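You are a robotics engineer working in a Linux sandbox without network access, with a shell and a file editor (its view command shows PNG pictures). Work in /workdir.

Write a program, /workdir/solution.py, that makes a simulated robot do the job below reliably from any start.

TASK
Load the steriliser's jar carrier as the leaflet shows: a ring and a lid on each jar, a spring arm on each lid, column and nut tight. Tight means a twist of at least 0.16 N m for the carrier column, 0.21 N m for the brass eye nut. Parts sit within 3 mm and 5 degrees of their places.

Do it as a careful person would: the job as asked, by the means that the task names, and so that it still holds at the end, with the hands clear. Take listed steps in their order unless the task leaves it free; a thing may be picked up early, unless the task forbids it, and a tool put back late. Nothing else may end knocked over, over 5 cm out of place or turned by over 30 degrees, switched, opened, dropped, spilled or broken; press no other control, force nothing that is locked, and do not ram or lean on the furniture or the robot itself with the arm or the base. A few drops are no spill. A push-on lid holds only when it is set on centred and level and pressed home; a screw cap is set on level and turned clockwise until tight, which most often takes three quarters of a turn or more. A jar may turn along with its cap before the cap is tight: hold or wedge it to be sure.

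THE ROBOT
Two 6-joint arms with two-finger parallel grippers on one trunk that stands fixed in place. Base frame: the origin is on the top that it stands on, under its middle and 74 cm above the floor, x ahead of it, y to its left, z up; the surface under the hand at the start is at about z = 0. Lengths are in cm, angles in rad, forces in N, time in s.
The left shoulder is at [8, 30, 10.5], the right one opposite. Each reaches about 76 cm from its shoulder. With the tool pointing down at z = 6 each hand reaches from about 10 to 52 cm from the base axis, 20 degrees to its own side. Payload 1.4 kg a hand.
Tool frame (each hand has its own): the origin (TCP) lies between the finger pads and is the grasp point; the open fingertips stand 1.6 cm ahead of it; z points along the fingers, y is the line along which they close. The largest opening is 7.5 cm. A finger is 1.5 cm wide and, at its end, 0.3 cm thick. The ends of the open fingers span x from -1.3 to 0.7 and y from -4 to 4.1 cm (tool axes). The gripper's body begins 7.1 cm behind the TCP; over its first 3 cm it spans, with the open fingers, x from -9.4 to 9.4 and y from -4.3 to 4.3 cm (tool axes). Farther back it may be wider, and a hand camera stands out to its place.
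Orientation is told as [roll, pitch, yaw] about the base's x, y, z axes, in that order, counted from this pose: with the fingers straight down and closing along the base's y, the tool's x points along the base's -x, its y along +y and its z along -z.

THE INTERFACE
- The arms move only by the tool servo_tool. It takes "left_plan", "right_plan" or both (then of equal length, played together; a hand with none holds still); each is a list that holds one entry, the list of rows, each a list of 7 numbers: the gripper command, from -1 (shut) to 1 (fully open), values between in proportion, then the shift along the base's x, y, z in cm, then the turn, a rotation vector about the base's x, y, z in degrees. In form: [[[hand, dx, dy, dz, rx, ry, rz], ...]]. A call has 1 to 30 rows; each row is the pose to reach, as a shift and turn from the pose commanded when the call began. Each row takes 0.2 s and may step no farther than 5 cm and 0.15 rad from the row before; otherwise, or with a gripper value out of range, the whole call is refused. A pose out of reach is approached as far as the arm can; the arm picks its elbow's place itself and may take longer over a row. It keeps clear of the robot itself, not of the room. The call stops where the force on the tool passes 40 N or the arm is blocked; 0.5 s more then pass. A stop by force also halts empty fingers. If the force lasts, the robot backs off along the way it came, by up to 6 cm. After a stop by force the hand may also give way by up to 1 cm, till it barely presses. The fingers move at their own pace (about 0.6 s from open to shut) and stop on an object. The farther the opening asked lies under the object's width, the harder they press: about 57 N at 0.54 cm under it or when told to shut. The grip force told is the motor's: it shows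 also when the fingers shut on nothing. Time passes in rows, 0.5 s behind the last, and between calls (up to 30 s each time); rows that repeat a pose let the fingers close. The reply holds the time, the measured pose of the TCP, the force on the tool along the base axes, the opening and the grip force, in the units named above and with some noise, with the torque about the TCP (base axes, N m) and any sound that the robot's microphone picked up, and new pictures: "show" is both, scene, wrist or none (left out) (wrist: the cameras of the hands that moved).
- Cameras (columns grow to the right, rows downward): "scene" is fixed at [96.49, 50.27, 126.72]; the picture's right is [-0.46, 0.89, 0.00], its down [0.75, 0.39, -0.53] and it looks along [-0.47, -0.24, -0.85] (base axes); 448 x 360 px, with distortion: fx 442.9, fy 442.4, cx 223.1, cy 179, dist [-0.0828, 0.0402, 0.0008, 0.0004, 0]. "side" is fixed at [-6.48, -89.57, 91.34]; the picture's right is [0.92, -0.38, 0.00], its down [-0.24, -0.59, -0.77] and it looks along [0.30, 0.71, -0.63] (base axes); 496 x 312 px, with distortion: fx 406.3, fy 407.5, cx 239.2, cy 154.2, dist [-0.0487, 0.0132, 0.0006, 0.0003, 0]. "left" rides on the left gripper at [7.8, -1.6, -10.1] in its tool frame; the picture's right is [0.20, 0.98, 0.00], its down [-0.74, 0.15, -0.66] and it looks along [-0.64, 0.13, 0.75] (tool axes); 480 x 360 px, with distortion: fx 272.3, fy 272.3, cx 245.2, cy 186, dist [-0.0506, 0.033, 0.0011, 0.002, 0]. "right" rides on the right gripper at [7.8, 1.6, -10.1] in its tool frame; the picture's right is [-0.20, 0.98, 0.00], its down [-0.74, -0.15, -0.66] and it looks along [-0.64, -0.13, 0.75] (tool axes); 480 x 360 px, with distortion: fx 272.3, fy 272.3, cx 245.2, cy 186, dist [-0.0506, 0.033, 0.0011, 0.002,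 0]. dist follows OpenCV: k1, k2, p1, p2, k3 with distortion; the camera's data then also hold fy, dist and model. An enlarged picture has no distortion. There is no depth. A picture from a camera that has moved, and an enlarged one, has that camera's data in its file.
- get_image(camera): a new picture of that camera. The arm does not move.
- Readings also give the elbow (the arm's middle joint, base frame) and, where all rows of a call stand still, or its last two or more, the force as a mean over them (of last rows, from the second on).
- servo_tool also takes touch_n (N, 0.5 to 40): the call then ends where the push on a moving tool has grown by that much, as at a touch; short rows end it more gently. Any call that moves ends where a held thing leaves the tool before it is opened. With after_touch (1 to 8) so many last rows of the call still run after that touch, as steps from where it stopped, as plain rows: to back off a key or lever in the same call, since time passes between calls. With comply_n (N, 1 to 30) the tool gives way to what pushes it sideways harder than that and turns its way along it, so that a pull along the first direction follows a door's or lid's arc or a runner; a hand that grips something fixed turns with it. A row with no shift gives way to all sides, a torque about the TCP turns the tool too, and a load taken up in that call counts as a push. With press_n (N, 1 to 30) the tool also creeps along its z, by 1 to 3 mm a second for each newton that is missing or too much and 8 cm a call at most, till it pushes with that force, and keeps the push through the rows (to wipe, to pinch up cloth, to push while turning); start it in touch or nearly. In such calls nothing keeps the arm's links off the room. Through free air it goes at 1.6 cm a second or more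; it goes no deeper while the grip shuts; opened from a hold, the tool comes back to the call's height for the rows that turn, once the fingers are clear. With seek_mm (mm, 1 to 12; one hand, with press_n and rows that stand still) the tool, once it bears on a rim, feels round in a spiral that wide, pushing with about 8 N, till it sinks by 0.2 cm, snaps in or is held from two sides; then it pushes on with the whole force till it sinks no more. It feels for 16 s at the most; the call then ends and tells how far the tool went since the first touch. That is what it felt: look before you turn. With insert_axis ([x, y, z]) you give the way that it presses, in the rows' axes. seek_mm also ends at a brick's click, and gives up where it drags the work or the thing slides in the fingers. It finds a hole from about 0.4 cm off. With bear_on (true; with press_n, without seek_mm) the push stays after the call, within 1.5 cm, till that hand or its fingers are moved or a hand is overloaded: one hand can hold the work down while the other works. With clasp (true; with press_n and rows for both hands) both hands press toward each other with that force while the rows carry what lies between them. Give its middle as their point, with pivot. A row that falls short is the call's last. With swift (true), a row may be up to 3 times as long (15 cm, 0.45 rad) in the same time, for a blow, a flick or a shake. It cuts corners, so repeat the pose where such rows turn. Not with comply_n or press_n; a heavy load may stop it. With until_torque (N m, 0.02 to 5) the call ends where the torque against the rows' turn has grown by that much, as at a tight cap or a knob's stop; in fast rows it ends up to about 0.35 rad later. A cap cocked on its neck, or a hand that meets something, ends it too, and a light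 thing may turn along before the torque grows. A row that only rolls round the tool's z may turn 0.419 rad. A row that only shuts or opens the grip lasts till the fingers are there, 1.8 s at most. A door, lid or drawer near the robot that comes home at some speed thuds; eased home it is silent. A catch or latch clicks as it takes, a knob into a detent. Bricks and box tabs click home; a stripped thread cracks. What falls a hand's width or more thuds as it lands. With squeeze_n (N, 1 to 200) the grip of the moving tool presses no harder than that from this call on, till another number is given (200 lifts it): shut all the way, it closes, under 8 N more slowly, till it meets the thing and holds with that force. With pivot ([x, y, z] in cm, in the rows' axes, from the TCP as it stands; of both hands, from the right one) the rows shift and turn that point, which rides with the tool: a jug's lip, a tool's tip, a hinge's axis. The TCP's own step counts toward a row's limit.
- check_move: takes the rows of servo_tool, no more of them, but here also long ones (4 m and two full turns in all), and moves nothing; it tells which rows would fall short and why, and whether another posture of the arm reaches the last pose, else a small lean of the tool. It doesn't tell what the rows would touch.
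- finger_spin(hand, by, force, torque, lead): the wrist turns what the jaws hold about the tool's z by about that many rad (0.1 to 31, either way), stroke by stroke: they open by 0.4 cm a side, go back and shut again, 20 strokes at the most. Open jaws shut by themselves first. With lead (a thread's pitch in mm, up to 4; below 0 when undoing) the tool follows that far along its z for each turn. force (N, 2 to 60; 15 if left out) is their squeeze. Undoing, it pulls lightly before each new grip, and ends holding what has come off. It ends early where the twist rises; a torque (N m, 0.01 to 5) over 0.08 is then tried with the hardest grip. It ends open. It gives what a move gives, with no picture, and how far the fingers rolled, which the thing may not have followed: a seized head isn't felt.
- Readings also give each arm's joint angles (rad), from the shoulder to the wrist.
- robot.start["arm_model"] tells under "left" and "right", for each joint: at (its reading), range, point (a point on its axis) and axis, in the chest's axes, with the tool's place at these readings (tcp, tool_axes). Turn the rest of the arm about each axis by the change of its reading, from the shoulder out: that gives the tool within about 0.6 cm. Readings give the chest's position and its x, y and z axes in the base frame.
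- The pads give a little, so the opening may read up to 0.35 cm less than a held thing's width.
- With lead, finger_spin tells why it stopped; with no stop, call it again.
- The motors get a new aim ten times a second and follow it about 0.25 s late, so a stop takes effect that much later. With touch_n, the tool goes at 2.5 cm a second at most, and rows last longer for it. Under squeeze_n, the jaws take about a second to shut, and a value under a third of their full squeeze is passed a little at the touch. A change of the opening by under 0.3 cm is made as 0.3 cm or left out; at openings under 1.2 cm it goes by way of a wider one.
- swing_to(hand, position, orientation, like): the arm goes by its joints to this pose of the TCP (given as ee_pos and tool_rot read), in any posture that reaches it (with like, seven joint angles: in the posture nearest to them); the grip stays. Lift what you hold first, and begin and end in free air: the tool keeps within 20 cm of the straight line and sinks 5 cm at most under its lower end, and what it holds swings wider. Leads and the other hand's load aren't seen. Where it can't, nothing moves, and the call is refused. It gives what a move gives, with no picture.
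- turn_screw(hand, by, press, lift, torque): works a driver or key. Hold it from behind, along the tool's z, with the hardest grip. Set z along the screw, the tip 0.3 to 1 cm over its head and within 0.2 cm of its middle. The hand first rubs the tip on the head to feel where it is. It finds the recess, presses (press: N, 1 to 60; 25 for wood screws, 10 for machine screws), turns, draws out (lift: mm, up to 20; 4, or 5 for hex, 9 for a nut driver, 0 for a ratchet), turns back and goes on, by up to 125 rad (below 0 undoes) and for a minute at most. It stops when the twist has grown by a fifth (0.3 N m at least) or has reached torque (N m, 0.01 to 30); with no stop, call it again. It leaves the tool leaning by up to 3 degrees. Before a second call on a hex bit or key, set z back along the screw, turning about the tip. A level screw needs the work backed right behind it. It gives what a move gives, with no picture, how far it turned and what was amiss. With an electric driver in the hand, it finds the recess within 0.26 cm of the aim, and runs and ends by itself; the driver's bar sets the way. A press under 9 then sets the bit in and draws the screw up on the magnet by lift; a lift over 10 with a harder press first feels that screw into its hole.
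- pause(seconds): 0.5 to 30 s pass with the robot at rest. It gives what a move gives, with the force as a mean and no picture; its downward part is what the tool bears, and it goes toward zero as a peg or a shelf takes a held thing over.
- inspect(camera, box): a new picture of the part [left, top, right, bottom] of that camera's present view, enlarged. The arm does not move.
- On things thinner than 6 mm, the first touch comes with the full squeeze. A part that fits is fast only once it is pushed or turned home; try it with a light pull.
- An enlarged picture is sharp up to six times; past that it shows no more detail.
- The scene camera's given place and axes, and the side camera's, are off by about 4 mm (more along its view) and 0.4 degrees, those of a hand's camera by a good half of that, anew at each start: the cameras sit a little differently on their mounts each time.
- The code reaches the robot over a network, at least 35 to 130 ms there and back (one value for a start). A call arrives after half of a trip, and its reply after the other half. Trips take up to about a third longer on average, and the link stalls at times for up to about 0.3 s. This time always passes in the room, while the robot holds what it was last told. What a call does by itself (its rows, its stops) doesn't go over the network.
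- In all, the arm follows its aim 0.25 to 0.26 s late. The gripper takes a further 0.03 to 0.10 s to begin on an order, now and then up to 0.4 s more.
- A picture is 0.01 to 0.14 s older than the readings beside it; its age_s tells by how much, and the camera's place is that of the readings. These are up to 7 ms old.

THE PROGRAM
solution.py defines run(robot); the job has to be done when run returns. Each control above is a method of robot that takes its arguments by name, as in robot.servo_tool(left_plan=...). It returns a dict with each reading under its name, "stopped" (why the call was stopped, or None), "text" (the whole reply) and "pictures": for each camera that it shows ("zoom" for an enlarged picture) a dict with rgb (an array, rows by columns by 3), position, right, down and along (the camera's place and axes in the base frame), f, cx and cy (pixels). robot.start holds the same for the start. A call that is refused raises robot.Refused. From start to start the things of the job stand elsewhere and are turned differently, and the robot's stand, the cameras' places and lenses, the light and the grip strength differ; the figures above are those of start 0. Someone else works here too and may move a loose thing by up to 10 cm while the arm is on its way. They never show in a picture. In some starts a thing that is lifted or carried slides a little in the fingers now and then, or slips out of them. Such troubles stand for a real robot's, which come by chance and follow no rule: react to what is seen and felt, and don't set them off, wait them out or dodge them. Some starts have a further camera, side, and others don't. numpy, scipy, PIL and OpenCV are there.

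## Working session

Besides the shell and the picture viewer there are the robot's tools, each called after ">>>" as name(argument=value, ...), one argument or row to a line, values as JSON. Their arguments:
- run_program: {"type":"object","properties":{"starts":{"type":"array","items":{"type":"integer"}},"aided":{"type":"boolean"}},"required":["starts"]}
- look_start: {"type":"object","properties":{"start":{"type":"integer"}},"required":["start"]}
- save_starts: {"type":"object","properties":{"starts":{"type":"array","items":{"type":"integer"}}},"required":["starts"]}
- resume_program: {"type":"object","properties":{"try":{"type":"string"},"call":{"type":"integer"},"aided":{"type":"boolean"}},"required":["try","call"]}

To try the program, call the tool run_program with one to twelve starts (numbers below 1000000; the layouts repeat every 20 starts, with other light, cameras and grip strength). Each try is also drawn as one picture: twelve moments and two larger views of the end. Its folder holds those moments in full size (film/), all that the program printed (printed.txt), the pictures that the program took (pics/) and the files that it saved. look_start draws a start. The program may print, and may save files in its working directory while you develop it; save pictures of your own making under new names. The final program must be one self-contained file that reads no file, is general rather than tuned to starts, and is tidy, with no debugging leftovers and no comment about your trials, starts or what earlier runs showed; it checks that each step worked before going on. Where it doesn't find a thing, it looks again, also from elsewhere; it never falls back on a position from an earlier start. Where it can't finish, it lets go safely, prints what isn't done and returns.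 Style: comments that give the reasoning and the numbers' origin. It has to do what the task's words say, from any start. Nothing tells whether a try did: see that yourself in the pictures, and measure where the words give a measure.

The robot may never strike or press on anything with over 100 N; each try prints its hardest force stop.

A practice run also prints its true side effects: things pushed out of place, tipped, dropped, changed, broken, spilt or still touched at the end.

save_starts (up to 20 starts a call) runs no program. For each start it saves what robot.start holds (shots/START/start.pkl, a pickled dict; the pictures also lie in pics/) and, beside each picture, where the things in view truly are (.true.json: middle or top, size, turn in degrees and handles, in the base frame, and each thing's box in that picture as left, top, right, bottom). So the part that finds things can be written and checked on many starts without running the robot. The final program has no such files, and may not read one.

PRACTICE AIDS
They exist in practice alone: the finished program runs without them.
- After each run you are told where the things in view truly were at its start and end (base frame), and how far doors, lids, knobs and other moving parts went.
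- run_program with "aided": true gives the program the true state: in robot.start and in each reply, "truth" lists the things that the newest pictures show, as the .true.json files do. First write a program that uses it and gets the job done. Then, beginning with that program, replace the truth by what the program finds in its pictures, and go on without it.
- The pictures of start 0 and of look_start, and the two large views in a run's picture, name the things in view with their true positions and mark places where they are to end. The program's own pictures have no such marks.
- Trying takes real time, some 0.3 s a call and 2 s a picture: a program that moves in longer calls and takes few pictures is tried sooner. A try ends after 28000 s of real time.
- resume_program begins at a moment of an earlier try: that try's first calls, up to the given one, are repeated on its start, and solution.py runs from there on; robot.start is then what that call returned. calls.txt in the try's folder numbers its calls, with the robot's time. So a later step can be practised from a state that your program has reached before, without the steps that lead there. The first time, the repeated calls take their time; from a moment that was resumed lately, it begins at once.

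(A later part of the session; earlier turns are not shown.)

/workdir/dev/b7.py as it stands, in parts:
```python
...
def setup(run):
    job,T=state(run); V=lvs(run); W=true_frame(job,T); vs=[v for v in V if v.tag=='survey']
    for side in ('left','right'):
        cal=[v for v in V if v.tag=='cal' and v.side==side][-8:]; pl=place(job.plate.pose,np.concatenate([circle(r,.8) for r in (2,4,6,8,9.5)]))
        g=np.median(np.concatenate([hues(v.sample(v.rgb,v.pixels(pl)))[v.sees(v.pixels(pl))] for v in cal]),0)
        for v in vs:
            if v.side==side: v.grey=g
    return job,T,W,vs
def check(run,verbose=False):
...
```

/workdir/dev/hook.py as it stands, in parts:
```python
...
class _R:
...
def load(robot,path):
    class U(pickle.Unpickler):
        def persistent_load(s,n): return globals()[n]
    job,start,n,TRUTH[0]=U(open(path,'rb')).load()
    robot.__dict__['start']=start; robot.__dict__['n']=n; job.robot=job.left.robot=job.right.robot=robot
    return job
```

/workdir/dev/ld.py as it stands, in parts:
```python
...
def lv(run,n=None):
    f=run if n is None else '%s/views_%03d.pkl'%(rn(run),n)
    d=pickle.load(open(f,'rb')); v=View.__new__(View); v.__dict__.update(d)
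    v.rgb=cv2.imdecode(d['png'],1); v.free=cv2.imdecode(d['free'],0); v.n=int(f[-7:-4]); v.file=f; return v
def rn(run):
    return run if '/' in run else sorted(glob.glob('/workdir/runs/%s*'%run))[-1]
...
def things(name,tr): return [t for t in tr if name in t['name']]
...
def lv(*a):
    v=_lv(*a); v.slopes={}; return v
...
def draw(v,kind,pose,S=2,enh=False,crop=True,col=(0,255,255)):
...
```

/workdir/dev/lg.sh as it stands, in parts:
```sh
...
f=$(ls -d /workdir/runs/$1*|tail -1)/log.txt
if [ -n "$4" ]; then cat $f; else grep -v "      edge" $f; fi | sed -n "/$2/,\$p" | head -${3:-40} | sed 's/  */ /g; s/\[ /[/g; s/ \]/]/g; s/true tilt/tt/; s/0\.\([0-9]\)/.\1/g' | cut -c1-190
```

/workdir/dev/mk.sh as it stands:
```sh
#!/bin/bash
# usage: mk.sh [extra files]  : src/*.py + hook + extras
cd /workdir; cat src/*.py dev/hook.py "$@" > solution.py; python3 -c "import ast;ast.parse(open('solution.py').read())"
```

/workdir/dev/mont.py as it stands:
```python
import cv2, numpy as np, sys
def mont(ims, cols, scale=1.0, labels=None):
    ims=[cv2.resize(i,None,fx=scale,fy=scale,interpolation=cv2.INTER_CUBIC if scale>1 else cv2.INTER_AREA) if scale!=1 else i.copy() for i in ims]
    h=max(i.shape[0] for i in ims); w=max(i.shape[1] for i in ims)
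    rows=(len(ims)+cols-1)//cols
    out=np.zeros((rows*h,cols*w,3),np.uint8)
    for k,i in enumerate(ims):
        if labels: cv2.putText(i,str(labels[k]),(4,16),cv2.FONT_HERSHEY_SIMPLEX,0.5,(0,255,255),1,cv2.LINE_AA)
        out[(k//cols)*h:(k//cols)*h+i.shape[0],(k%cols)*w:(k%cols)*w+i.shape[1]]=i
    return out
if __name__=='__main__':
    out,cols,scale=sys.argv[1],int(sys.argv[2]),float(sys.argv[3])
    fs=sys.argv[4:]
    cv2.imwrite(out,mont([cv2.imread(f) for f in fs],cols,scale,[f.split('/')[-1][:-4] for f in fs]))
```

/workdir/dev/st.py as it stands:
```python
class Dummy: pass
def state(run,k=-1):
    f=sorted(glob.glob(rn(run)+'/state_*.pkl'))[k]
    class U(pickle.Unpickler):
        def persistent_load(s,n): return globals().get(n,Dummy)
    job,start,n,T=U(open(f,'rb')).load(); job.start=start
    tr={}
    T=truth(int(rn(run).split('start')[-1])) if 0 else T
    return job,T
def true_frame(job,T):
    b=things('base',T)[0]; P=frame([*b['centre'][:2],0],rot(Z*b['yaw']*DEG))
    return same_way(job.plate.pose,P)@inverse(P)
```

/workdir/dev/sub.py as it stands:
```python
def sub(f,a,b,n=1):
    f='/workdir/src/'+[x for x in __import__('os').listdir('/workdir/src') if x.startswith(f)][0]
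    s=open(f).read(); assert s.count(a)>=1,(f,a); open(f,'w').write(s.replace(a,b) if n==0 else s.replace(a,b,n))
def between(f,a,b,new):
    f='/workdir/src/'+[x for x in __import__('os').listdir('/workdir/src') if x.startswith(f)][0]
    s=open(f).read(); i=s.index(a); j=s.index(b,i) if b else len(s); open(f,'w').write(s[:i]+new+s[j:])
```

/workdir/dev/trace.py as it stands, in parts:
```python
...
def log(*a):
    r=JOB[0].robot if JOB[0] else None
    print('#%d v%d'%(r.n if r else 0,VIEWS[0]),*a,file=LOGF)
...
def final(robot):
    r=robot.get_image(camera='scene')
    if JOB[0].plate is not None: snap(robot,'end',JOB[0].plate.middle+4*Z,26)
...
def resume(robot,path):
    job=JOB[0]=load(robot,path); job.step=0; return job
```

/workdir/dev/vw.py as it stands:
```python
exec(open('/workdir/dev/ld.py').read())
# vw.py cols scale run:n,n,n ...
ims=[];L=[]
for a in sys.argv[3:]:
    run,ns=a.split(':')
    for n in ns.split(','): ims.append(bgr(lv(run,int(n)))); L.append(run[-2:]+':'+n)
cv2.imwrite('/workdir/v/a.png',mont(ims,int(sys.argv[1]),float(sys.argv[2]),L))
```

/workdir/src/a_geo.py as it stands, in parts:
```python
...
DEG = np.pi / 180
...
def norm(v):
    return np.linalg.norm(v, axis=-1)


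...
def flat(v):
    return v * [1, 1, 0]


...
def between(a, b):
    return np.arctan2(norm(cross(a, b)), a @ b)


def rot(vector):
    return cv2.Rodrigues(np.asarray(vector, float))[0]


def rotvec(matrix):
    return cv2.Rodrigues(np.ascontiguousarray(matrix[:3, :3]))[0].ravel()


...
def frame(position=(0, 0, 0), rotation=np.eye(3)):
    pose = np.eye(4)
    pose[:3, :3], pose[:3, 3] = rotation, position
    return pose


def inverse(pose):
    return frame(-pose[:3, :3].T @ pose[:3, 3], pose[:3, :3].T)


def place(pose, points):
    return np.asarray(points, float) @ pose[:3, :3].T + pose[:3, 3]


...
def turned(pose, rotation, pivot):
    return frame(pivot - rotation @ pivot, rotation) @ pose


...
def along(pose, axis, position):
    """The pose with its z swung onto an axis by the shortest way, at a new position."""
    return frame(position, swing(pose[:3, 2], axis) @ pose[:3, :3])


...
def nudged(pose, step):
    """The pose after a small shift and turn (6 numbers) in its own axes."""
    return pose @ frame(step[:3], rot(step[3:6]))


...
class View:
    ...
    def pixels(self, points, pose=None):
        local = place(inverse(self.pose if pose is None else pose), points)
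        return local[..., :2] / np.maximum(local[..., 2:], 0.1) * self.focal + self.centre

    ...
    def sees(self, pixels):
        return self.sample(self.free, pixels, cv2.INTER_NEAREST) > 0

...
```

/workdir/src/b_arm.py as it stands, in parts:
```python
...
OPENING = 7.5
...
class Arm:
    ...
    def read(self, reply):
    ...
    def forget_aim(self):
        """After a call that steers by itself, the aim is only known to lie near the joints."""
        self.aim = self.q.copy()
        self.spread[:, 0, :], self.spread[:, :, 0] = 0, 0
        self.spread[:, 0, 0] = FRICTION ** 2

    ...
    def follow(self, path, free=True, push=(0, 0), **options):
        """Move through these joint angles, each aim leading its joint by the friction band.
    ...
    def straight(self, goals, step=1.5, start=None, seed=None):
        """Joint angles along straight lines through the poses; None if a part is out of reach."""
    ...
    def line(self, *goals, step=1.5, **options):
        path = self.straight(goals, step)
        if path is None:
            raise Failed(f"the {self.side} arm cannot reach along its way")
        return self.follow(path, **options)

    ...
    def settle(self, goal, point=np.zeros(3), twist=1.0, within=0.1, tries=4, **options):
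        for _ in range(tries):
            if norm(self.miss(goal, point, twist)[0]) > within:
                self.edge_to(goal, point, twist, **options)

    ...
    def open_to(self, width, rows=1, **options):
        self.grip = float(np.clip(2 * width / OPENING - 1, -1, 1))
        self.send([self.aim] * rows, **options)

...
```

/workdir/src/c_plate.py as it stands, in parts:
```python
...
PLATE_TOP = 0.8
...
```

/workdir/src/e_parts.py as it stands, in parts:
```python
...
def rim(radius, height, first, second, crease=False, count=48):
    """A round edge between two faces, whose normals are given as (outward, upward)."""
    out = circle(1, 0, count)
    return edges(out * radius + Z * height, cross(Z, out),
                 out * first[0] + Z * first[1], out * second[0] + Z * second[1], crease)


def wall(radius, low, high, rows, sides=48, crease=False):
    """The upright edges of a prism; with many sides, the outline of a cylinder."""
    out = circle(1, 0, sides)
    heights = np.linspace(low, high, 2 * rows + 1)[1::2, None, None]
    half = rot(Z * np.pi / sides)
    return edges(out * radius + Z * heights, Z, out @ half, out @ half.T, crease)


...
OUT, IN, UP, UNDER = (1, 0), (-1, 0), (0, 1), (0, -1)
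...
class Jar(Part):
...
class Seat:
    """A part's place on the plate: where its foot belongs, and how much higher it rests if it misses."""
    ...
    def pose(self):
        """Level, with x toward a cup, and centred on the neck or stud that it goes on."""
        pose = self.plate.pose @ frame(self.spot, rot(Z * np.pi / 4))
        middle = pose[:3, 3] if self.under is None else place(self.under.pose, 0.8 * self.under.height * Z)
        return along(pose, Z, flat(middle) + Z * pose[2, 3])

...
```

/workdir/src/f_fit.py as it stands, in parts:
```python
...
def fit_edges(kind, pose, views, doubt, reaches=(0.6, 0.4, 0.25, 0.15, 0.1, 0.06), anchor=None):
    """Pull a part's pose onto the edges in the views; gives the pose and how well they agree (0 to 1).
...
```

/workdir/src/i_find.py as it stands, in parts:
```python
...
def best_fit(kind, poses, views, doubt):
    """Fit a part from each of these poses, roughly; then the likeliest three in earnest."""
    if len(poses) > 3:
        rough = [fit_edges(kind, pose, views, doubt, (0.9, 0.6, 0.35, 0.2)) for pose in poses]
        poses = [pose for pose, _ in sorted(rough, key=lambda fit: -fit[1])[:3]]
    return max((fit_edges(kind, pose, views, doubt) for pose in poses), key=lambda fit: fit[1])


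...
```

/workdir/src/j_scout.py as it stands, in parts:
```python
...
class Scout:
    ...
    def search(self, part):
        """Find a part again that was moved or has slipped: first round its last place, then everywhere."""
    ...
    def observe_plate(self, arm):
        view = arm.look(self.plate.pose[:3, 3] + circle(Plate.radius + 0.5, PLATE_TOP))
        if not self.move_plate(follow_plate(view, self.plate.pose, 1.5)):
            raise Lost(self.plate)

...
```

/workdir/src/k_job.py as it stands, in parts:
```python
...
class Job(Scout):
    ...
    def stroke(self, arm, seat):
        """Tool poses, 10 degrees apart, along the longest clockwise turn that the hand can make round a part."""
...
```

```bash
cd /workdir; ls runs/032_start28 | grep -v views_ | head -30; sed -n 296,312p runs/032_start28/calls.txt | cut -c1-200
cat > dev/x1.py <<'EOF'
def yaws(): return [(t['name'][:14],t['yaw'],t['centre']) for t in TRUTH[0] or [] if re.search('base|column',t['name'])]
def run(robot):
    now=robot.start; robot=_R(robot); job=resume(robot,'/workdir/runs/032_start28/state_0408.pkl')
    arm=job.left; arm.read(now); arm.forget_aim(); arm.grip=2*(2.85+1.6)/OPENING-1
    job.observe_plate(arm)
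    seat=Seat(job.plate,Column,PLATE_TOP*Z,1.2); seat.part=part=job.loaded[0]
    tools=job.stroke(arm,seat)
    arm.line(tools[2],step=0.7); arm.settle(tools[2],within=0.08)
    arm.open_to(0,3,squeeze_n=50)
    log('w',arm.width,yaws()); t0=arm.pose
    ang=lambda:rotvec(arm.pose@inverse(t0))[2]/DEG
    push=15
    arm.follow([arm.q]*3,free=False,push=(0,push)); log('pushed',arm.force,arm.torque,ang())
    for tq in (0.1,0.15,0.2,0.25,0.3,0.4,0.5,0.7,1.0):
        start=arm.pose; mid=flat(arm.tip)
        path=arm.straight([turned(start,rot(-Z*20*DEG),mid)],0.25)
        arm.follow(path,free=False,push=(push,push),until_torque=tq)
        log('tq',tq,'ang %.1f'%ang(),'w',arm.width,arm.force,arm.torque,yaws())
        log(' '.join(l for l in arm.reply['text'].split('\n') if not re.match('(left_|right_|chest|truth)',l))[:400])
        r=robot.pause(seconds=0.5); arm.read(r); log('   pause',arm.force,arm.torque,'ang %.1f'%ang())
        arm.follow([arm.q]*2,free=False,push=(push,push)); log('   relaxed',arm.force,arm.torque,'ang %.1f'%ang(),yaws())
    final(robot)
EOF
bash dev/mk.sh dev/trace.py dev/x1.py
```

```text
calls.txt
end.png
film
film.png
log.txt
pics
printed.txt
solution.py
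state_0129.pkl
state_0408.pkl
state_0435.pkl
state_0465.pkl
state_0496.pkl
state_0526.pkl
296 596.8 s servo_tool
297 598.7 s servo_tool
298 600.7 s servo_tool
299 602.6 s servo_tool
300 604.0 s servo_tool
301 605.3 s servo_tool
302 610.1 s servo_tool
303 610.1 s inspect
304 612.0 s servo_tool
305 613.3 s servo_tool
306 615.1 s servo_tool
307 616.8 s servo_tool
308 618.6 s servo_tool
309 620.3 s servo_tool
310 622.1 s servo_tool
311 623.9 s servo_tool
312 625.8 s servo_tool
```

>>> resume_program(
  try="032_start28",
  call=303,
  aided=true,
)

```text
start 28: the program ran to its end; ended at 671 s after 35 calls; force stops 0; side effects: carrier column is still touched; picture: runs/033_start28/film.png
truly, at the start (base frame, cm): round carrier base middle [29.8, 23.0, 1.0], turned 8.0 degrees; small cherry jar middle [14.9, 69.0, 3.5], turned 68.0 degrees; rubber jar ring middle [26.8, 4.0, 1.8], turned -90.0 degrees; glass jar lid middle [35.3, -3.5, 1.5], turned 11.0 degrees; small cherry jar middle [23.8, 42.3, 4.3], turned -116.0 degrees; rubber jar ring middle [26.8, -5.5, 1.8], turned -90.0 degrees; glass jar lid middle [40.8, -18.7, 1.5], turned -172.0 degrees; small cherry jar middle [35.8, 65.5, 4.3], turned -90.0 degrees; rubber jar ring middle [26.8, -15.0, 1.8], turned -90.0 degrees; glass jar lid middle [47.4, 6.3, 1.5], turned -2.0 degrees; small cherry jar middle [47.3, 67.9, 4.3], turned 167.0 degrees; rubber jar ring middle [35.8, 4.0, 1.8], turned -90.0 degrees; glass jar lid middle [44.8, -5.5, 1.5], turned -90.0 degrees; four-armed lid spring middle [40.8, 46.1, 1.5], turned 70.0 degrees; carrier column middle [18.5, 53.8, 1.4], turned -135.0 degrees; brass eye nut middle [42.6, -11.9, 2.2], turned 155.0 degrees
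truly, at the end (base frame, cm): round carrier base middle [31.0, 23.5, 1.0], turned -14.0 degrees; small cherry jar middle [14.9, 69.0, 3.5], turned 68.0 degrees; rubber jar ring middle [26.8, 4.0, 1.8], turned -90.0 degrees; glass jar lid middle [35.3, -3.5, 1.5], turned 11.0 degrees; small cherry jar middle [23.8, 42.3, 4.3], turned -116.0 degrees; rubber jar ring middle [26.8, -5.5, 1.8], turned -90.0 degrees; glass jar lid middle [40.8, -18.7, 1.5], turned -172.0 degrees; small cherry jar middle [35.8, 65.5, 4.3], turned -90.0 degrees; rubber jar ring middle [26.8, -15.0, 1.8], turned -90.0 degrees; glass jar lid middle [47.4, 6.3, 1.5], turned -2.0 degrees; small cherry jar middle [47.3, 67.9, 4.3], turned 167.0 degrees; rubber jar ring middle [35.8, 4.0, 1.8], turned -90.0 degrees; glass jar lid middle [44.8, -5.5, 1.5], turned -90.0 degrees; four-armed lid spring middle [40.8, 46.1, 1.5], turned 70.0 degrees; carrier column middle [31.0, 23.5, 6.1], turned 150.0 degrees; brass eye nut middle [42.6, -11.9, 2.2], turned 155.0 degrees
```

```bash
cd /workdir; cat runs/033_start28/log.txt | cut -c1-330
```

```text
#409 v1    plate [-0.06 -0.34  0.01] 13.6deg 0.55
#412 v1 w 2.45 [('round carrier ', 2.0, [30.1, 23.5, 1.0]), ('carrier column', 175.0, [30.1, 23.5, 6.1])]
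#413 v1 pushed [-1.   0.8 11.3] [-0.06  0.08 -0.11] -0.002319675387647359
#414 v1    [servo_tool stopped: stopped in row 4 (left hand): the torque grew by the amount asked; the commanded pose is now the measured one]
#414 v1 tq 0.1 ang -0.7 w 2.45 [0.9 0.  3. ] [ 0.02 -0.14  0.02] [('round carrier ', 2.0, [30.1, 23.5, 1.0]), ('carrier column', 175.0, [30.1, 23.5, 6.1])]
#414 v1 clock: 619.3 left joints allow a turn about the tool's z of: [3.316, -0.873] stopped in row 4 (left hand): the torque grew by the amount asked; the commanded pose is now the measured one
#415 v1    pause [0.5 0.5 1.7] [-0.05 -0.13  0.02] ang -0.7
#416 v1    relaxed [ 1.4 -0.3 14.3] [-0.03 -0.03  0.02] ang -0.6 [('round carrier ', 2.0, [30.1, 23.5, 1.0]), ('carrier column', 175.0, [30.1, 23.5, 6.1])]
#417 v1    [servo_tool stopped: stopped in row 4 (left hand): the torque grew by the amount asked; the commanded pose is now the measured one]
#417 v1 tq 0.15 ang -1.1 w 2.45 [ 0.  -0.8  3.2] [ 0.03 -0.19  0.05] [('round carrier ', 2.0, [30.1, 23.5, 1.0]), ('carrier column', 175.0, [30.1, 23.5, 6.1])]
#417 v1 clock: 623.1 left joints allow a turn about the tool's z of: [3.316, -1.047] stopped in row 4 (left hand): the torque grew by the amount asked; the commanded pose is now the measured one
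#418 v1    pause [ 0.5 -0.3  1.6] [-0.02 -0.19  0.05] ang -1.0
#419 v1    relaxed [ 1.4  0.5 15.3] [-0.01 -0.02  0.01] ang -1.0 [('round carrier ', 2.0, [30.1, 23.5, 1.0]), ('carrier column', 175.0, [30.1, 23.5, 6.1])]
#420 v1    [servo_tool stopped: stopped in row 4 (left hand): the torque grew by the amount asked; the commanded pose is now the measured one]
#420 v1 tq 0.2 ang -1.5 w 2.45 [0.8 0.4 3.3] [ 0.01 -0.25  0.02] [('round carrier ', 2.0, [30.1, 23.5, 1.0]), ('carrier column', 174.0, [30.1, 23.5, 6.1])]
#420 v1 clock: 627.0 left joints allow a turn about the tool's z of: [3.316, -1.047] stopped in row 4 (left hand): the torque grew by the amount asked; the commanded pose is now the measured one
#421 v1    pause [0.2 0.4 2.6] [-0.04 -0.2   0.05] ang -1.4
#422 v1    relaxed [ 0.5 -0.4 13.8] [-0.1  -0.05 -0.03] ang -1.5 [('round carrier ', 2.0, [30.1, 23.5, 1.0]), ('carrier column', 174.0, [30.1, 23.5, 6.1])]
#423 v1    [servo_tool stopped: stopped in row 4 (left hand): the torque grew by the amount asked; the commanded pose is now the measured one]
#423 v1 tq 0.25 ang -1.6 w 2.45 [0.3 0.8 3.9] [-0.01 -0.21  0.09] [('round carrier ', 2.0, [30.1, 23.5, 1.0]), ('carrier column', 174.0, [30.1, 23.5, 6.1])]
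#423 v1 clock: 630.9 left joints allow a turn about the tool's z of: [3.316, -1.047] stopped in row 4 (left hand): the torque grew by the amount asked; the commanded pose is now the measured one
#424 v1    pause [-0.5  0.   1.6] [-0.06 -0.23  0.09] ang -1.6
#425 v1    relaxed [ 0.   0.3 14.4] [-0.1  -0.15  0.01] ang -1.6 [('round carrier ', 2.0, [30.1, 23.5, 1.0]), ('carrier column', 174.0, [30.1, 23.5, 6.1])]
#426 v1    [servo_tool stopped: stopped in row 6 (left hand): the torque grew by the amount asked; the commanded pose is now the measured one]
#426 v1 tq 0.3 ang -4.1 w 2.45 [ 0.7 -0.4  3.3] [-0.16 -0.39  0.07] [('round carrier ', 2.0, [30.1, 23.5, 1.0]), ('carrier column', 172.0, [30.1, 23.5, 6.1])]
#426 v1 clock: 636.3 left joints allow a turn about the tool's z of: [3.316, -1.047] stopped in row 6 (left hand): the torque grew by the amount asked; the commanded pose is now the measured one
#427 v1    pause [-1.5  1.1  1.2] [-0.11 -0.31  0.07] ang -4.0
#428 v1    relaxed [ 0.6  0.3 14.6] [-0.13 -0.15  0.03] ang -4.0 [('round carrier ', 2.0, [30.1, 23.5, 1.0]), ('carrier column', 172.0, [30.1, 23.5, 6.1])]
#429 v1    [servo_tool stopped: stopped in row 14 (left hand): the torque grew by the amount asked; the commanded pose is now the measured one]
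#429 v1 tq 0.4 ang -9.9 w 2.45 [-0.6  0.5  3.5] [-0.03 -0.25  0.07] [('round carrier ', 2.0, [30.1, 23.5, 1.0]), ('carrier column', 167.0, [30.1, 23.5, 6.1])]
#429 v1 clock: 643.4 left joints allow a turn about the tool's z of: [3.142, -1.047] stopped in row 14 (left hand): the torque grew by the amount asked; the commanded pose is now the measured one
#430 v1    pause [-0.7  0.1  2. ] [-0.1  -0.34  0.15] ang -9.7
#431 v1    relaxed [ 1.9  0.1 17. ] [-0.1  -0.12  0.08] ang -9.7 [('round carrier ', 2.0, [30.1, 23.5, 1.0]), ('carrier column', 167.0, [30.1, 23.5, 6.1])]
#432 v1    [servo_tool stopped: stopped in row 6 (left hand): the torque grew by the amount asked; the commanded pose is now the measured one]
#432 v1 tq 0.5 ang -10.1 w 2.45 [-0.3  0.6  2.7] [-0.11 -0.28  0.09] [('round carrier ', 2.0, [30.1, 23.5, 1.0]), ('carrier column', 167.0, [30.1, 23.5, 6.1])]
#432 v1 clock: 648.6 left joints allow a turn about the tool's z of: [3.142, -1.047] stopped in row 6 (left hand): the torque grew by the amount asked; the commanded pose is now the measured one
#433 v1    pause [-0.7  0.   2.8] [-0.21 -0.34  0.14] ang -10.1
#434 v1    relaxed [ 0.2  0.3 14.5] [-0.19 -0.16  0.09] ang -10.1 [('round carrier ', 2.0, [30.1, 23.5, 1.0]), ('carrier column', 167.0, [30.1, 23.5, 6.1])]
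#435 v1    [servo_tool stopped: stopped in row 16 (left hand): the torque grew by the amount asked; the commanded pose is now the measured one]
#435 v1 tq 0.7 ang -15.2 w 2.48 [0.6 0.5 2.6] [-0.17 -0.07  0.12] [('round carrier ', -2.0, [30.4, 23.6, 1.0]), ('carrier column', 163.0, [30.4, 23.6, 6.1])]
#435 v1 clock: 657.3 left joints allow a turn about the tool's z of: [3.142, -1.222] stopped in row 16 (left hand): the torque grew by the amount asked; the commanded pose is now the measured one
#436 v1    pause [-0.6  1.2  1.7] [-0.23 -0.21  0.19] ang -15.2
#437 v1    relaxed [ 0.2  0.3 16.3] [-0.19 -0.1   0.18] ang -15.2 [('round carrier ', -2.0, [30.4, 23.6, 1.0]), ('carrier column', 163.0, [30.4, 23.6, 6.1])]
#439 v1 tq 1.0 ang -29.4 w 2.48 [ 1.4  1.2 16.2] [-0.2  -0.01  0.79] [('round carrier ', -14.0, [31.0, 23.5, 1.0]), ('carrier column', 150.0, [31.0, 23.5, 6.1])]
#439 v1 clock: 668.4 left joints allow a turn about the tool's z of: [2.793, -1.571]
#440 v1    pause [ 0.9  0.5 16.8] [-0.18 -0.01  0.8 ] ang -29.4
#441 v1    relaxed [ 0.4  1.3 16.8] [-0.28  0.05  0.23] ang -29.1 [('round carrier ', -14.0, [31.0, 23.5, 1.0]), ('carrier column', 150.0, [31.0, 23.5, 6.1])]
```

```bash
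cd /workdir; grep -h "see jar" runs/032_start2[159]/log.txt | sed 's/  */ /g; s/\[ /[/g; s/ \]/]/g; s/true tilt/tt/; s/0\.\([0-9]\)/.\1/g' | awk '{print}' | cut -c1-120 | grep -E "tilt ([3-9]|[1-9][0-9])\." | head -40; python3 dev/vw.py 3 1.0 032_start28:117,119 032_start21:120,122,113,104
```

```text
#333 v86 see jar True .44 moved [-.12 .21 0.] 4.8deg tilt 4.8 err [0. .05 .02] tt 0
#391 v100 see jar True .42 moved [-.08 .13 .04] 6.0deg tilt 6.0 err [-.09 .08 .01] tt 0
#394 v101 see jar True .40 moved [-.04 .05 -.14] 4.4deg tilt 8.1 err [-.13 .14 -.12] tt 0
#397 v102 see jar True .39 moved [.07 -.1 .05] 1.5deg tilt 7.1 err [-.06 .04 -.07] tt 0
#422 v108 see jar True .49 moved [.05 .02 .31] .5deg tilt 11.9 err [.2 .15 .07] tt 12
#425 v109 see jar True .49 moved [-0. -.12 -.01] .4deg tilt 11.6 err [.2 .03 .06] tt 12
#432 v110 see jar held True .50 moved [-.01 -0. .04] .7deg tilt 11.8 err [.19 .03 .08] tt 13
#397 v100 see jar True .39 moved [-.07 .15 -.1] 8.2deg tilt 8.2 err [.1 .05 -.09] tt 0
#400 v101 see jar True .42 moved [.05 0. .03] 1.0deg tilt 8.6 err [.15 .05 -.06] tt 0
#402 v102 see jar True .41 moved [.03 .06 .02] .4deg tilt 8.5 err [.18 .11 -.04] tt 0
#408 v103 see jar held True .42 moved [-.07 .02 -1.72] 11.1deg tilt 11.7 err [-0. .08 .02] tt 0
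#412 v105 see jar held True .40 moved [.14 -.01 -.11] 12.4deg tilt 11.9 err [.1 0. -.04] tt 11
#427 v109 see jar True .47 moved [-.01 -.18 -.51] 7.0deg tilt 7.0 err [.17 -.24 -.51] tt 0
#430 v110 see jar True .42 moved [-.06 .25 .38] 11.1deg tilt 6.7 err [.11 .01 -.13] tt 0
#433 v111 see jar True .42 moved [-.11 -.03 .03] .9deg tilt 7.5 err [-0. -.02 -.1] tt 0
#482 v123 see jar True .37 moved [-.14 -.14 -.02] 6.8deg tilt 6.8 err [.03 -.09 .03] tt 0
#485 v124 see jar True .44 moved [.01 .1 -.07] .6deg tilt 6.1 err [.03 .01 -.04] tt 0
#487 v125 see jar True .45 moved [.1 .14 -.2] 1.7deg tilt 4.9 err [.14 .15 -.24] tt 0
#336 v85 see jar held True .42 moved [.03 -.04 .01] .3deg tilt 3.0 err [-.01 .08 -.02] tt 2
#351 v89 see jar True .44 moved [.02 .29 -.05] 4.8deg tilt 4.8 err [.15 .19 -.05] tt 0
#376 v96 see jar True .44 moved [-.14 -.17 .02] 3.8deg tilt 3.8 err [.08 -.23 0.] tt 0
#405 v103 see jar True .39 moved [.06 .21 0.] 5.0deg tilt 5.0 err [.11 .12 -.04] tt 0
#408 v104 see jar True .41 moved [-.1 -.08 -.12] 4.0deg tilt 8.6 err [.02 .03 -.16] tt 0
#410 v105 see jar True .37 moved [-.05 .07 .07] .9deg tilt 8.5 err [-.03 .11 -.09] tt 0
#430 v110 see jar True .41 moved [.12 .09 -.09] 8.6deg tilt 8.6 err [.18 .09 -.11] tt 0
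#433 v111 see jar True .45 moved [-.01 -.08 .04] 6.1deg tilt 7.5 err [.17 .01 -.07] tt 0
#435 v112 see jar True .40 moved [-.09 .03 -.03] .7deg tilt 7.1 err [.07 .04 -.1] tt 0
```

View /workdir/v/a.png

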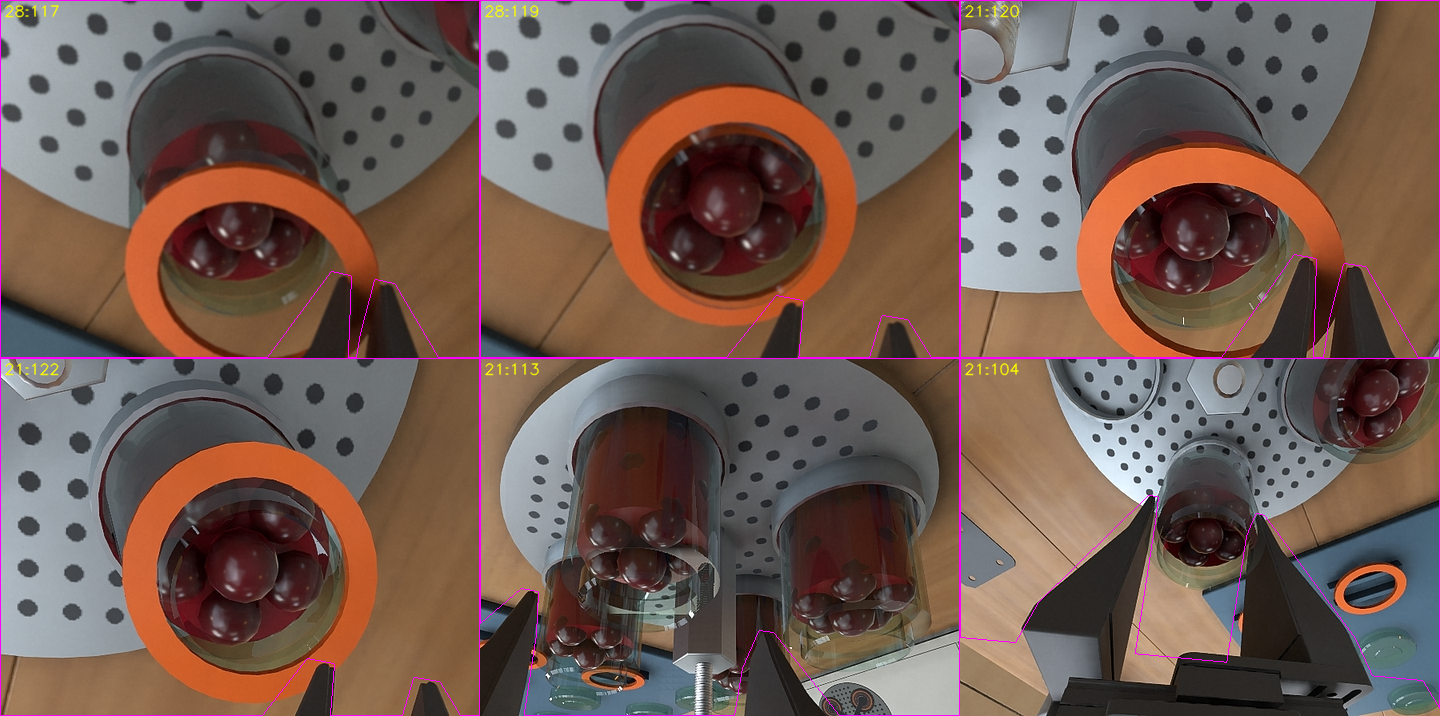

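```bash
cd /workdir; cat > dev/c1.py <<'EOF'
exec(open('/workdir/dev/ld.py').read()); exec(open('/workdir/dev/st.py').read())
import re
def cases(runs,name,tn):
    out=[]
    for run in runs:
        job,T=state(run); 
        for l in open(rn(run)+'/log.txt'):
            m=re.match(r'#\d+ v(\d+)\s+see %s (held)?\s*(\w+)'%name,l)
            if not m: continue
            v=lv(run,int(m[1])); c=things(tn,v.truth)
            t=min(c,key=lambda t:norm(v.pixels(place(job.W,np.array(t['centre'])))-v.size/2))
            out.append((run[-2:]+':'+m[1],v,t,place(job.W,np.array(t['centre'])),bool(m[2]),m[3]))
    return out
if __name__=='__main__':
    C=cases(['032_start21','032_start25','032_start28','032_start29'],'jar','cherry'); print(len(C),C[0][2])
    pickle.dump([(a,v.file,t,c,h,r) for a,v,t,c,h,r in C],open('/workdir/v/jarcases.pkl','wb'))
EOF
python3 dev/c1.py
cat > dev/c2.py <<'EOF'
exec(open('/workdir/dev/ld.py').read())
C=[(a,lv(f),t,c,h,r) for a,f,t,c,h,r in pickle.load(open('/workdir/v/jarcases.pkl','rb')) if t.get('tilt',0)<=1 and r=='True']
def bench(fn,name):
    rng=np.random.default_rng(1); E=[];T=[];S=[]
    for a,v,t,c,h,r in C:
        p=nudged(frame(c),np.r_[rng.normal(0,0.15,3),rng.normal(0,0.03,2),0])@frame(-3.5*Z)
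        q,s=fn(p,[v]); E.append(Jar(q).middle-c); T.append(between(q[:3,2],Z)/DEG); S.append(s)
    E=np.array(E);T=np.array(T)
    print(name,len(C),'xy',np.percentile(norm(E[:,:2]),[50,90,100]),'z',np.percentile(abs(E[:,2]),[50,90,100]),'tilt',np.percentile(T,[50,75,90,100]),'>4:',(T>4).sum(),'score',np.percentile(S,[0,10,50]))
    return T
def cur(p,views,shift=.5,tl=.1):
    kind=Jar; middle=frame(Z*3.5)
    pose, score = fit_edges(kind, p, views, [shift] * 3 + [tl] * 3)
    steps = np.diag([1, 1, 1, 0.25, 0.25, 0.4])
    starts = [nudged(p @ middle, step) @ inverse(middle) for step in np.r_[steps, -steps]]
    other, rival = best_fit(kind, starts, views, [0.7] * 3 + [0.15] * 3)
    return (other,rival) if rival > max(1.2 * score, kind.sure) else (pose,score)
def two(p,views,shift=.5,tl=.1):
    fits=[fit_edges(Jar,p,views,[shift]*3+[tl]*3)]
    for s in (p,along(p,Z,p[:3,3]+(p[:3,2]-Z)*3.5)):
        q=fit_edges(Jar,s,views,[shift]*3+[0.002]*3,(0.6,0.4,0.25,0.15))[0]
        fits.append(fit_edges(Jar,q,views,[shift]*3+[tl]*3,(0.15,0.1,0.06),s))
    return max(fits,key=lambda f:f[1])
plain=lambda p,v:fit_edges(Jar,p,v,[.5]*3+[.1]*3)
if __name__=='__main__':
    bench(plain,'plain'); bench(two,'two')
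    o,d=Jar.outline,Jar.details
    Jar.outline=np.r_[rim(2.33, 0.5, OUT, UNDER), wall(2.33, 0.5, 4.8, 10), rim(2.33, 4.8, OUT, UP,True)]
    bench(plain,'crease'); bench(two,'crease two')
    Jar.outline=np.r_[wall(2.33, 0.5, 4.8, 10), rim(2.33, 4.8, OUT, UP,True)]
    bench(plain,'crease nofoot'); bench(two,'crease nofoot two')
    Jar.details=np.r_[o,d]; Jar.outline=o[:0]
    bench(plain,'all details'); bench(two,'all details two')
EOF
time python3 dev/c2.py
```

```text
122 {'name': 'small cherry jar', 'centre': [18.3, 51.8, 3.5], 'size': [5.4, 5.4, 7.0], 'yaw': -35.0, 'tilt': 0, 'foot_top_z': [0.0, 7.0]}
plain 101 xy [0.14 0.33 0.45] z [0.13 0.28 0.39] tilt [1.28 2.17 6.52 8.37] >4: 20 score [0.27 0.38 0.46]
two 101 xy [0.13 0.33 0.44] z [0.13 0.24 0.37] tilt [1.04 1.41 1.85 4.52] >4: 1 score [0.3  0.42 0.49]
crease 101 xy [0.15 0.33 0.47] z [0.13 0.27 0.39] tilt [1.04 1.84 5.16 6.89] >4: 15 score [0.25 0.38 0.45]
crease two 101 xy [0.13 0.33 0.47] z [0.14 0.24 0.39] tilt [0.84 1.14 1.49 3.51] >4: 0 score [0.25 0.4  0.48]
crease nofoot 101 xy [0.14 0.33 0.47] z [0.16 0.23 0.63] tilt [0.79 1.36 2.01 3.58] >4: 0 score [0.25 0.36 0.47]
crease nofoot two 101 xy [0.13 0.33 0.47] z [0.15 0.23 0.62] tilt [0.79 1.2  1.59 3.26] >4: 0 score [0.25 0.38 0.47]
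all details 101 xy [0.14 0.38 0.59] z [0.13 0.32 0.59] tilt [1.35 1.99 3.51 8.08] >4: 8 score [0.28 0.42 0.53]
all details two 101 xy [0.13 0.36 0.69] z [0.14 0.28 0.52] tilt [0.99 1.35 2.   8.08] >4: 2 score [0.32 0.47 0.55]
real	0m19.824s
user	0m19.119s
sys	0m0.672s
```

```bash
cd /workdir; cat > dev/c3.py <<'EOF'
import sys; sys.argv=['x']; __name__='m'
exec(open('/workdir/dev/c2.py').read())
o,d=Jar.outline,Jar.details
foot=rim(2.33, 0.5, OUT, UNDER)
Jar.outline=np.r_[wall(2.33, 0.5, 4.8, 10), rim(2.33, 4.8, OUT, UP,True)]
bench(cur,'nofoot cur')
Jar.details=np.r_[foot,d]
bench(plain,'foot in details'); bench(cur,'foot in details cur')
Jar.details=np.r_[foot,d,rim(2.0,7.0,OUT,UP,True)]
bench(plain,'+neck crease')
Jar.outline=np.r_[wall(2.33, 1.3, 4.8, 10), rim(2.33, 4.8, OUT, UP,True)]; Jar.details=np.r_[foot,d]
bench(plain,'wall from 1.3')
EOF
python3 dev/c3.py; cat dev/b7.py; ls runs | tr '\n' ' '
```

```text
nofoot cur 101 xy [0.13 0.33 0.48] z [0.16 0.27 0.42] tilt [0.79 1.31 1.63 3.26] >4: 0 score [0.33 0.38 0.47]
foot in details 101 xy [0.14 0.34 0.47] z [0.15 0.24 0.63] tilt [0.86 1.17 1.62 3.67] >4: 0 score [0.26 0.4  0.48]
foot in details cur 101 xy [0.14 0.34 0.47] z [0.16 0.26 0.41] tilt [0.86 1.22 1.56 3.67] >4: 0 score [0.38 0.42 0.48]
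+neck crease 101 xy [0.14 0.36 0.48] z [0.15 0.25 0.62] tilt [1.33 1.75 2.14 4.94] >4: 3 score [0.26 0.4  0.47]
wall from 1.3 101 xy [0.14 0.35 0.47] z [0.15 0.25 0.62] tilt [0.8  1.15 1.86 3.7 ] >4: 0 score [0.26 0.4  0.49]
exec(open('/workdir/dev/ld.py').read())
exec(open('/workdir/dev/st.py').read())
import time
def setup(run):
    job,T=state(run); V=lvs(run); W=true_frame(job,T); vs=[v for v in V if v.tag=='survey']
    for side in ('left','right'):
        cal=[v for v in V if v.tag=='cal' and v.side==side][-8:]; pl=place(job.plate.pose,np.concatenate([circle(r,.8) for r in (2,4,6,8,9.5)]))
        g=np.median(np.concatenate([hues(v.sample(v.rgb,v.pixels(pl)))[v.sees(v.pixels(pl))] for v in cal]),0)
        for v in vs:
            if v.side==side: v.grey=g
    return job,T,W,vs
def check(run,verbose=False):
    job,T,W,vs=setup(run); t0=time.time(); room=Room((job.left,job.right)); room.ground=G=map_ground(vs,job.plate,np.array([job.left.foot,job.right.foot])); room.parts=[job.plate]; room.unknown=0
    im=np.zeros(G.to_mat.shape+(3,),np.uint8); im[G.to_clear<0]=(60,110,160); im[G.to_mat<0]=(160,110,60); im[G.to_tall<0]=255
    out=run[4:]
    for k in KINDS_:
        ps=detect(k,vs,room,k.count,[k.level]); room.parts+=ps; out+=' %s'%k.__name__[:3]
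        for t in [t for t in T if kind_of(t['name']) is k]:
            c=place(W,np.array(t['centre'])); p=min(ps,key=lambda p:norm(p.middle-c),default=None)
            if p is None or norm(p.middle-c)>1.5: out+=' MISS(%.0f,%.0f)'%tuple(c[:2]); continue
            out+=' %.0f/%.0f'%(10*norm(p.middle-c),abs(between(p.axis,Z)/DEG-t['tilt']))
        for p in ps:
            for q in place(p.pose,p.hull): cv2.circle(im,tuple(((q[:2]-G.points[0,0,:2])/.5).round().astype(int)[::-1]),0,(0,255,0))
    cv2.imwrite('/workdir/v/map_%s.png'%run[-2:],im[::-1,::-1]); print(out,'%.0fs'%(time.time()-t0),flush=True); return job,room
KINDS_=(Ring,Lid,Nut,Jar,Spring,Column)
if __name__=='__main__':
    for run in sys.argv[1:]: check(run)
002_start18 003_start0 004_start2 004_start5 005_start5 006_start5 007_start13 007_start4 007_start5 007_start7 008_start12 008_start5 009_start16 009_start22 009_start29 009_start5 010_start5 011_start5 012_start5 013_start5 014_start5 015_start5 016_start5 017_start5 018_start5 019_start5 020_start5 021_start5 022_start5 023_start5 024_start5 025_start5 026_start5 027_start5 028_start5 029_start5 030_start20 030_start21 030_start23 030_start26 031_start22 031_start24 031_start25 031_start27 031_start28 031_start29 031_start30 031_start31 032_start21 032_start25 032_start28 032_start29 033_start28 
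```

```bash
cd /workdir; rm -rf bak/src3; cp -r src bak/src3; python3 - <<'EOF'
import sys; sys.path.insert(0,'dev')
from sub import *
between('e_','    outline = np.r_[rim(2.33, 0.5','    count, level = 4, 3.3','''    # Seen steeply, the glass mirrors its surroundings and hides the red of the filling's foot.
    outline = np.r_[wall(2.33, 0.5, 4.8, 10), rim(2.33, 4.8, OUT, UP, True)]
    details = np.r_[rim(2.33, 0.5, OUT, UNDER), rim(2.7, 0.15, OUT, UNDER), wall(2.7, 0, shoulder, 14),
                    rim(2.7, shoulder, OUT, UP), rim(neck, 7.0, OUT, UP), wall(neck, shoulder, 7.0, 3)]
''')
EOF
cat > dev/c4.py <<'EOF'
import sys; R=sys.argv[1:]; __name__='m'
exec(open('/workdir/dev/b7.py').read())
KINDS_=(Jar,)
for r in R: check(r)
EOF
(python3 dev/c4.py 030_start20 030_start21 030_start23 030_start26 031_start22 031_start24 & python3 dev/c4.py 031_start25 031_start27 031_start28 031_start29 031_start30 031_start31; wait)
```

```text
start20 Jar 2/1 4/0 2/16 13/18 3s
start25 Jar 11/8 2/4 8/18 3/1 3s
start21 Jar 6/1 5/1 6/3 5/5 3s
start27 Jar 4/4 2/4 6/3 10/29 3s
start23 Jar 3/1 4/8 5/3 2/4 3s
start28 Jar 5/2 4/1 2/2 14/22 4s
start26 Jar 3/2 2/0 6/16 13/15 3s
start29 Jar MISS(26,55) 2/2 10/4 2/3 3s
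start22 Jar 4/2 2/18 4/1 9/18 3s
start30 Jar 7/2 MISS(22,56) 11/22 12/2 3s
start24 Jar 5/2 3/3 3/16 10/5 3s
start31 Jar 14/17 2/1 14/4 8/19 3s
```

```bash
cd /workdir; cat > dev/c4.py <<'EOF'
import sys; R=sys.argv[1:]; __name__='m'
exec(open('/workdir/dev/b7.py').read())
KINDS_=(Jar,)
Jar.outline=np.r_[rim(2.33, 0.5, OUT, UNDER), wall(2.33, 0.5, 4.8, 10), rim(2.33, 4.8, OUT, UP,True)]; Jar.details=Jar.details[48:]
for r in R: check(r)
EOF
(python3 dev/c4.py 030_start20 030_start21 030_start23 030_start26 031_start22 031_start24 & python3 dev/c4.py 031_start25 031_start27 031_start28 031_start29 031_start30 031_start31; wait)
```

```text
start25 Jar 9/16 2/4 4/17 4/2 4s
start20 Jar 2/3 4/0 2/17 13/18 4s
start27 Jar 3/6 4/1 5/4 5/18 4s
start21 Jar 6/1 6/2 3/3 7/5 4s
start28 Jar 6/4 4/1 3/3 MISS(46,67) 4s
start23 Jar 3/2 3/7 4/5 2/0 4s
start29 Jar 3/0 1/2 2/2 2/3 4s
start26 Jar 3/2 2/1 5/17 14/16 3s
start30 Jar 7/1 5/5 13/24 11/3 4s
start22 Jar 4/2 2/2 4/1 13/6 4s
start31 Jar 8/25 1/1 5/18 7/2 4s
start24 Jar 3/1 4/3 6/5 6/3 4s
```

```bash
cd /workdir; cat > dev/c3.py <<'EOF'
import sys; sys.argv=['x']; __name__='m'
exec(open('/workdir/dev/c2.py').read())
d=Jar.details
for el in (45,55,62):
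    Jar.outline=np.r_[rim(2.33,0.5,(np.sin(el*DEG),-np.cos(el*DEG)),UNDER),wall(2.33, 0.5, 4.8, 10), rim(2.33, 4.8, OUT, UP,True)]
    bench(plain,'el %d'%el)
EOF
python3 dev/c3.py &
cat > dev/c4.py <<'EOF'
import sys; R=sys.argv[2:]; el=int(sys.argv[1]); __name__='m'
exec(open('/workdir/dev/b7.py').read())
KINDS_=(Jar,)
Jar.outline=np.r_[rim(2.33,0.5,(np.sin(el*DEG),-np.cos(el*DEG)),UNDER),wall(2.33, 0.5, 4.8, 10), rim(2.33, 4.8, OUT, UP,True)]
for r in R: check(r)
EOF
python3 dev/c4.py 55 030_start20 030_start21 030_start23 030_start26 031_start22 031_start24 031_start25 031_start27 031_start28 031_start29 031_start30 031_start31; wait
```

```text
start20 Jar 2/1 4/0 1/18 15/20 4s
el 45 101 xy [0.14 0.34 0.47] z [0.16 0.25 0.63] tilt [0.86 1.22 1.69 3.67] >4: 0 score [0.27 0.4  0.48]
el 55 101 xy [0.13 0.33 0.47] z [0.15 0.25 0.63] tilt [0.84 1.17 1.7  3.67] >4: 0 score [0.25 0.4  0.49]
el 62 101 xy [0.14 0.33 0.47] z [0.15 0.25 0.39] tilt [0.84 1.13 1.61 3.67] >4: 0 score [0.25 0.42 0.49]
start21 Jar 6/1 6/2 3/3 5/5 4s
start23 Jar 4/1 4/7 4/4 2/1 4s
start26 Jar 3/2 2/0 4/26 13/15 4s
start22 Jar 4/3 2/2 4/1 13/6 4s
start24 Jar 4/2 3/2 7/3 10/5 4s
start25 Jar 10/7 2/3 8/18 5/2 3s
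start27 Jar 6/5 4/1 4/4 4/5 4s
start28 Jar 6/3 4/1 3/3 11/6 4s
start29 Jar 3/0 2/2 0/3 2/3 4s
start30 Jar 7/1 MISS(22,56) 11/22 4/2 3s
start31 Jar 14/17 1/1 14/4 8/2 4s
```

```bash
cd /workdir; cat > dev/c4.py <<'EOF'
import sys; R=sys.argv[2:]; el=int(sys.argv[1]); __name__='m'
exec(open('/workdir/dev/b7.py').read())
KINDS_=(Jar,)
Jar.outline=np.r_[rim(2.33,0.5,(np.sin(el*DEG),-np.cos(el*DEG)),UNDER),wall(2.33, 0.5, 4.8, 10), rim(2.33, 4.8, OUT, UP,True)]
for r in R: 
    job,room=check(r); print([(p.middle,p.axis) for p in room.parts[1:]]); 
    job,T,W,vs=setup(r); print([(place(W,t['centre']),t['tilt']) for t in things('cherry',T)])
    c=np.array([22,56,3.5]); vs=sorted([v for v in vs if v.sees(v.pixels(c[None]))[0]],key=lambda v:norm(v.pose[:3,3]-c))[:5]
    p=min(room.parts,key=lambda p:norm(p.middle-c))
    cv2.imwrite('/workdir/v/a.png',mont([draw(v,Jar,p.pose,1.2) for v in vs],5,1))
EOF
python3 dev/c4.py 62 031_start30
```

```text
start30 Jar 5/7 MISS(22,56) 14/24 4/2 4s
[(array([40.71, 65.43,  4.19]), array([-0.02, -0.03,  1.  ])), (array([20.06, 65.94,  3.98]), array([-0.03, -0.11,  0.99])), (array([28.67, 65.1 ,  3.33]), array([-0.2 , -0.35,  0.91])), (array([22.67, 56.8 ,  2.59]), array([-0.11, -0.14,  0.98]))]
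[(array([19.68, 65.75,  4.3 ]), 0), (array([22.28, 56.35,  4.3 ]), 0), (array([27.98, 64.46,  4.3 ]), 0), (array([40.28, 65.36,  4.3 ]), 0)]
```

View /workdir/v/a.png

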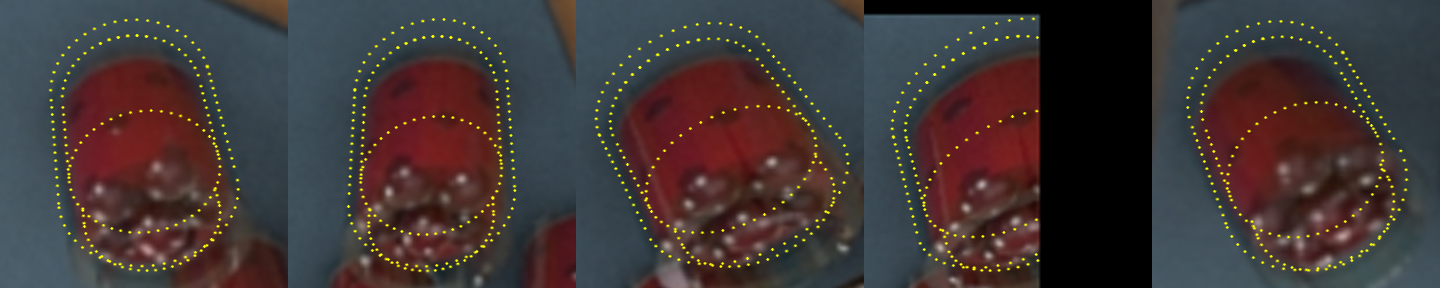

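```bash
cd /workdir; cat > dev/c3.py <<'EOF'
import sys; sys.argv=['x']; __name__='m'
exec(open('/workdir/dev/c2.py').read())
d=Jar.details
for el in (55,62,68):
    Jar.outline=np.r_[rim(2.33,0.5,(np.sin(el*DEG),-np.cos(el*DEG)),UNDER),wall(2.33, 0.5, 4.8, 10), rim(2.33, 4.8, OUT, UP)]
    bench(plain,'el %d'%el)
    Jar.outline=np.r_[rim(2.33,0.5,(np.sin(el*DEG),-np.cos(el*DEG)),UNDER),wall(2.33, 0.5, 4.8, 10), rim(2.33, 4.8, (np.sin(el*DEG),-np.cos(el*DEG)), UP)]
    bench(plain,'el both %d'%el)
EOF
python3 dev/c3.py &
cat > dev/c4.py <<'EOF'
import sys; R=sys.argv[2:]; el=int(sys.argv[1]); __name__='m'
exec(open('/workdir/dev/b7.py').read())
KINDS_=(Jar,)
Jar.outline=np.r_[rim(2.33,0.5,(np.sin(el*DEG),-np.cos(el*DEG)),UNDER),wall(2.33, 0.5, 4.8, 10), rim(2.33, 4.8, (np.sin(el*DEG),-np.cos(el*DEG)), UP)]
for r in R: check(r)
EOF
python3 dev/c4.py 62 030_start20 030_start21 030_start23 030_start26 031_start22 031_start24 031_start25 031_start27 031_start28 031_start29 031_start30 031_start31; wait
```

```text
start20 Jar 2/1 4/0 2/9 11/15 3s
el 55 101 xy [0.13 0.33 0.44] z [0.15 0.27 0.62] tilt [1.14 1.43 2.01 4.59] >4: 2 score [0.26 0.43 0.5 ]
el both 55 101 xy [0.13 0.33 0.47] z [0.16 0.26 0.62] tilt [0.86 1.24 1.94 3.67] >4: 0 score [0.26 0.41 0.49]
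el 62 101 xy [0.13 0.33 0.44] z [0.14 0.26 0.38] tilt [1.12 1.41 1.92 4.59] >4: 2 score [0.25 0.43 0.5 ]
el both 62 101 xy [0.13 0.32 0.47] z [0.15 0.25 0.39] tilt [0.84 1.22 1.84 3.67] >4: 0 score [0.26 0.43 0.5 ]
el 68 101 xy [0.13 0.33 0.44] z [0.14 0.26 0.38] tilt [1.12 1.41 1.9  4.59] >4: 2 score [0.25 0.43 0.5 ]
el both 68 101 xy [0.13 0.32 0.47] z [0.15 0.25 0.39] tilt [0.88 1.22 1.82 3.67] >4: 0 score [0.25 0.42 0.5 ]
start21 Jar 6/1 6/2 5/7 6/5 3s
start23 Jar 3/1 4/7 2/13 3/13 4s
start26 Jar 4/3 2/1 4/9 10/7 4s
start22 Jar 4/4 2/2 5/5 15/5 3s
start24 Jar 5/3 4/4 6/8 5/8 3s
start25 Jar 9/16 2/3 3/4 4/8 3s
start27 Jar 4/2 2/5 4/4 8/28 3s
start28 Jar 6/5 4/1 2/10 13/8 3s
start29 Jar 1/5 2/2 4/3 3/3 3s
start30 Jar 6/6 MISS(22,56) 10/5 7/8 3s
start31 Jar 12/18 2/1 6/18 8/2 3s
```

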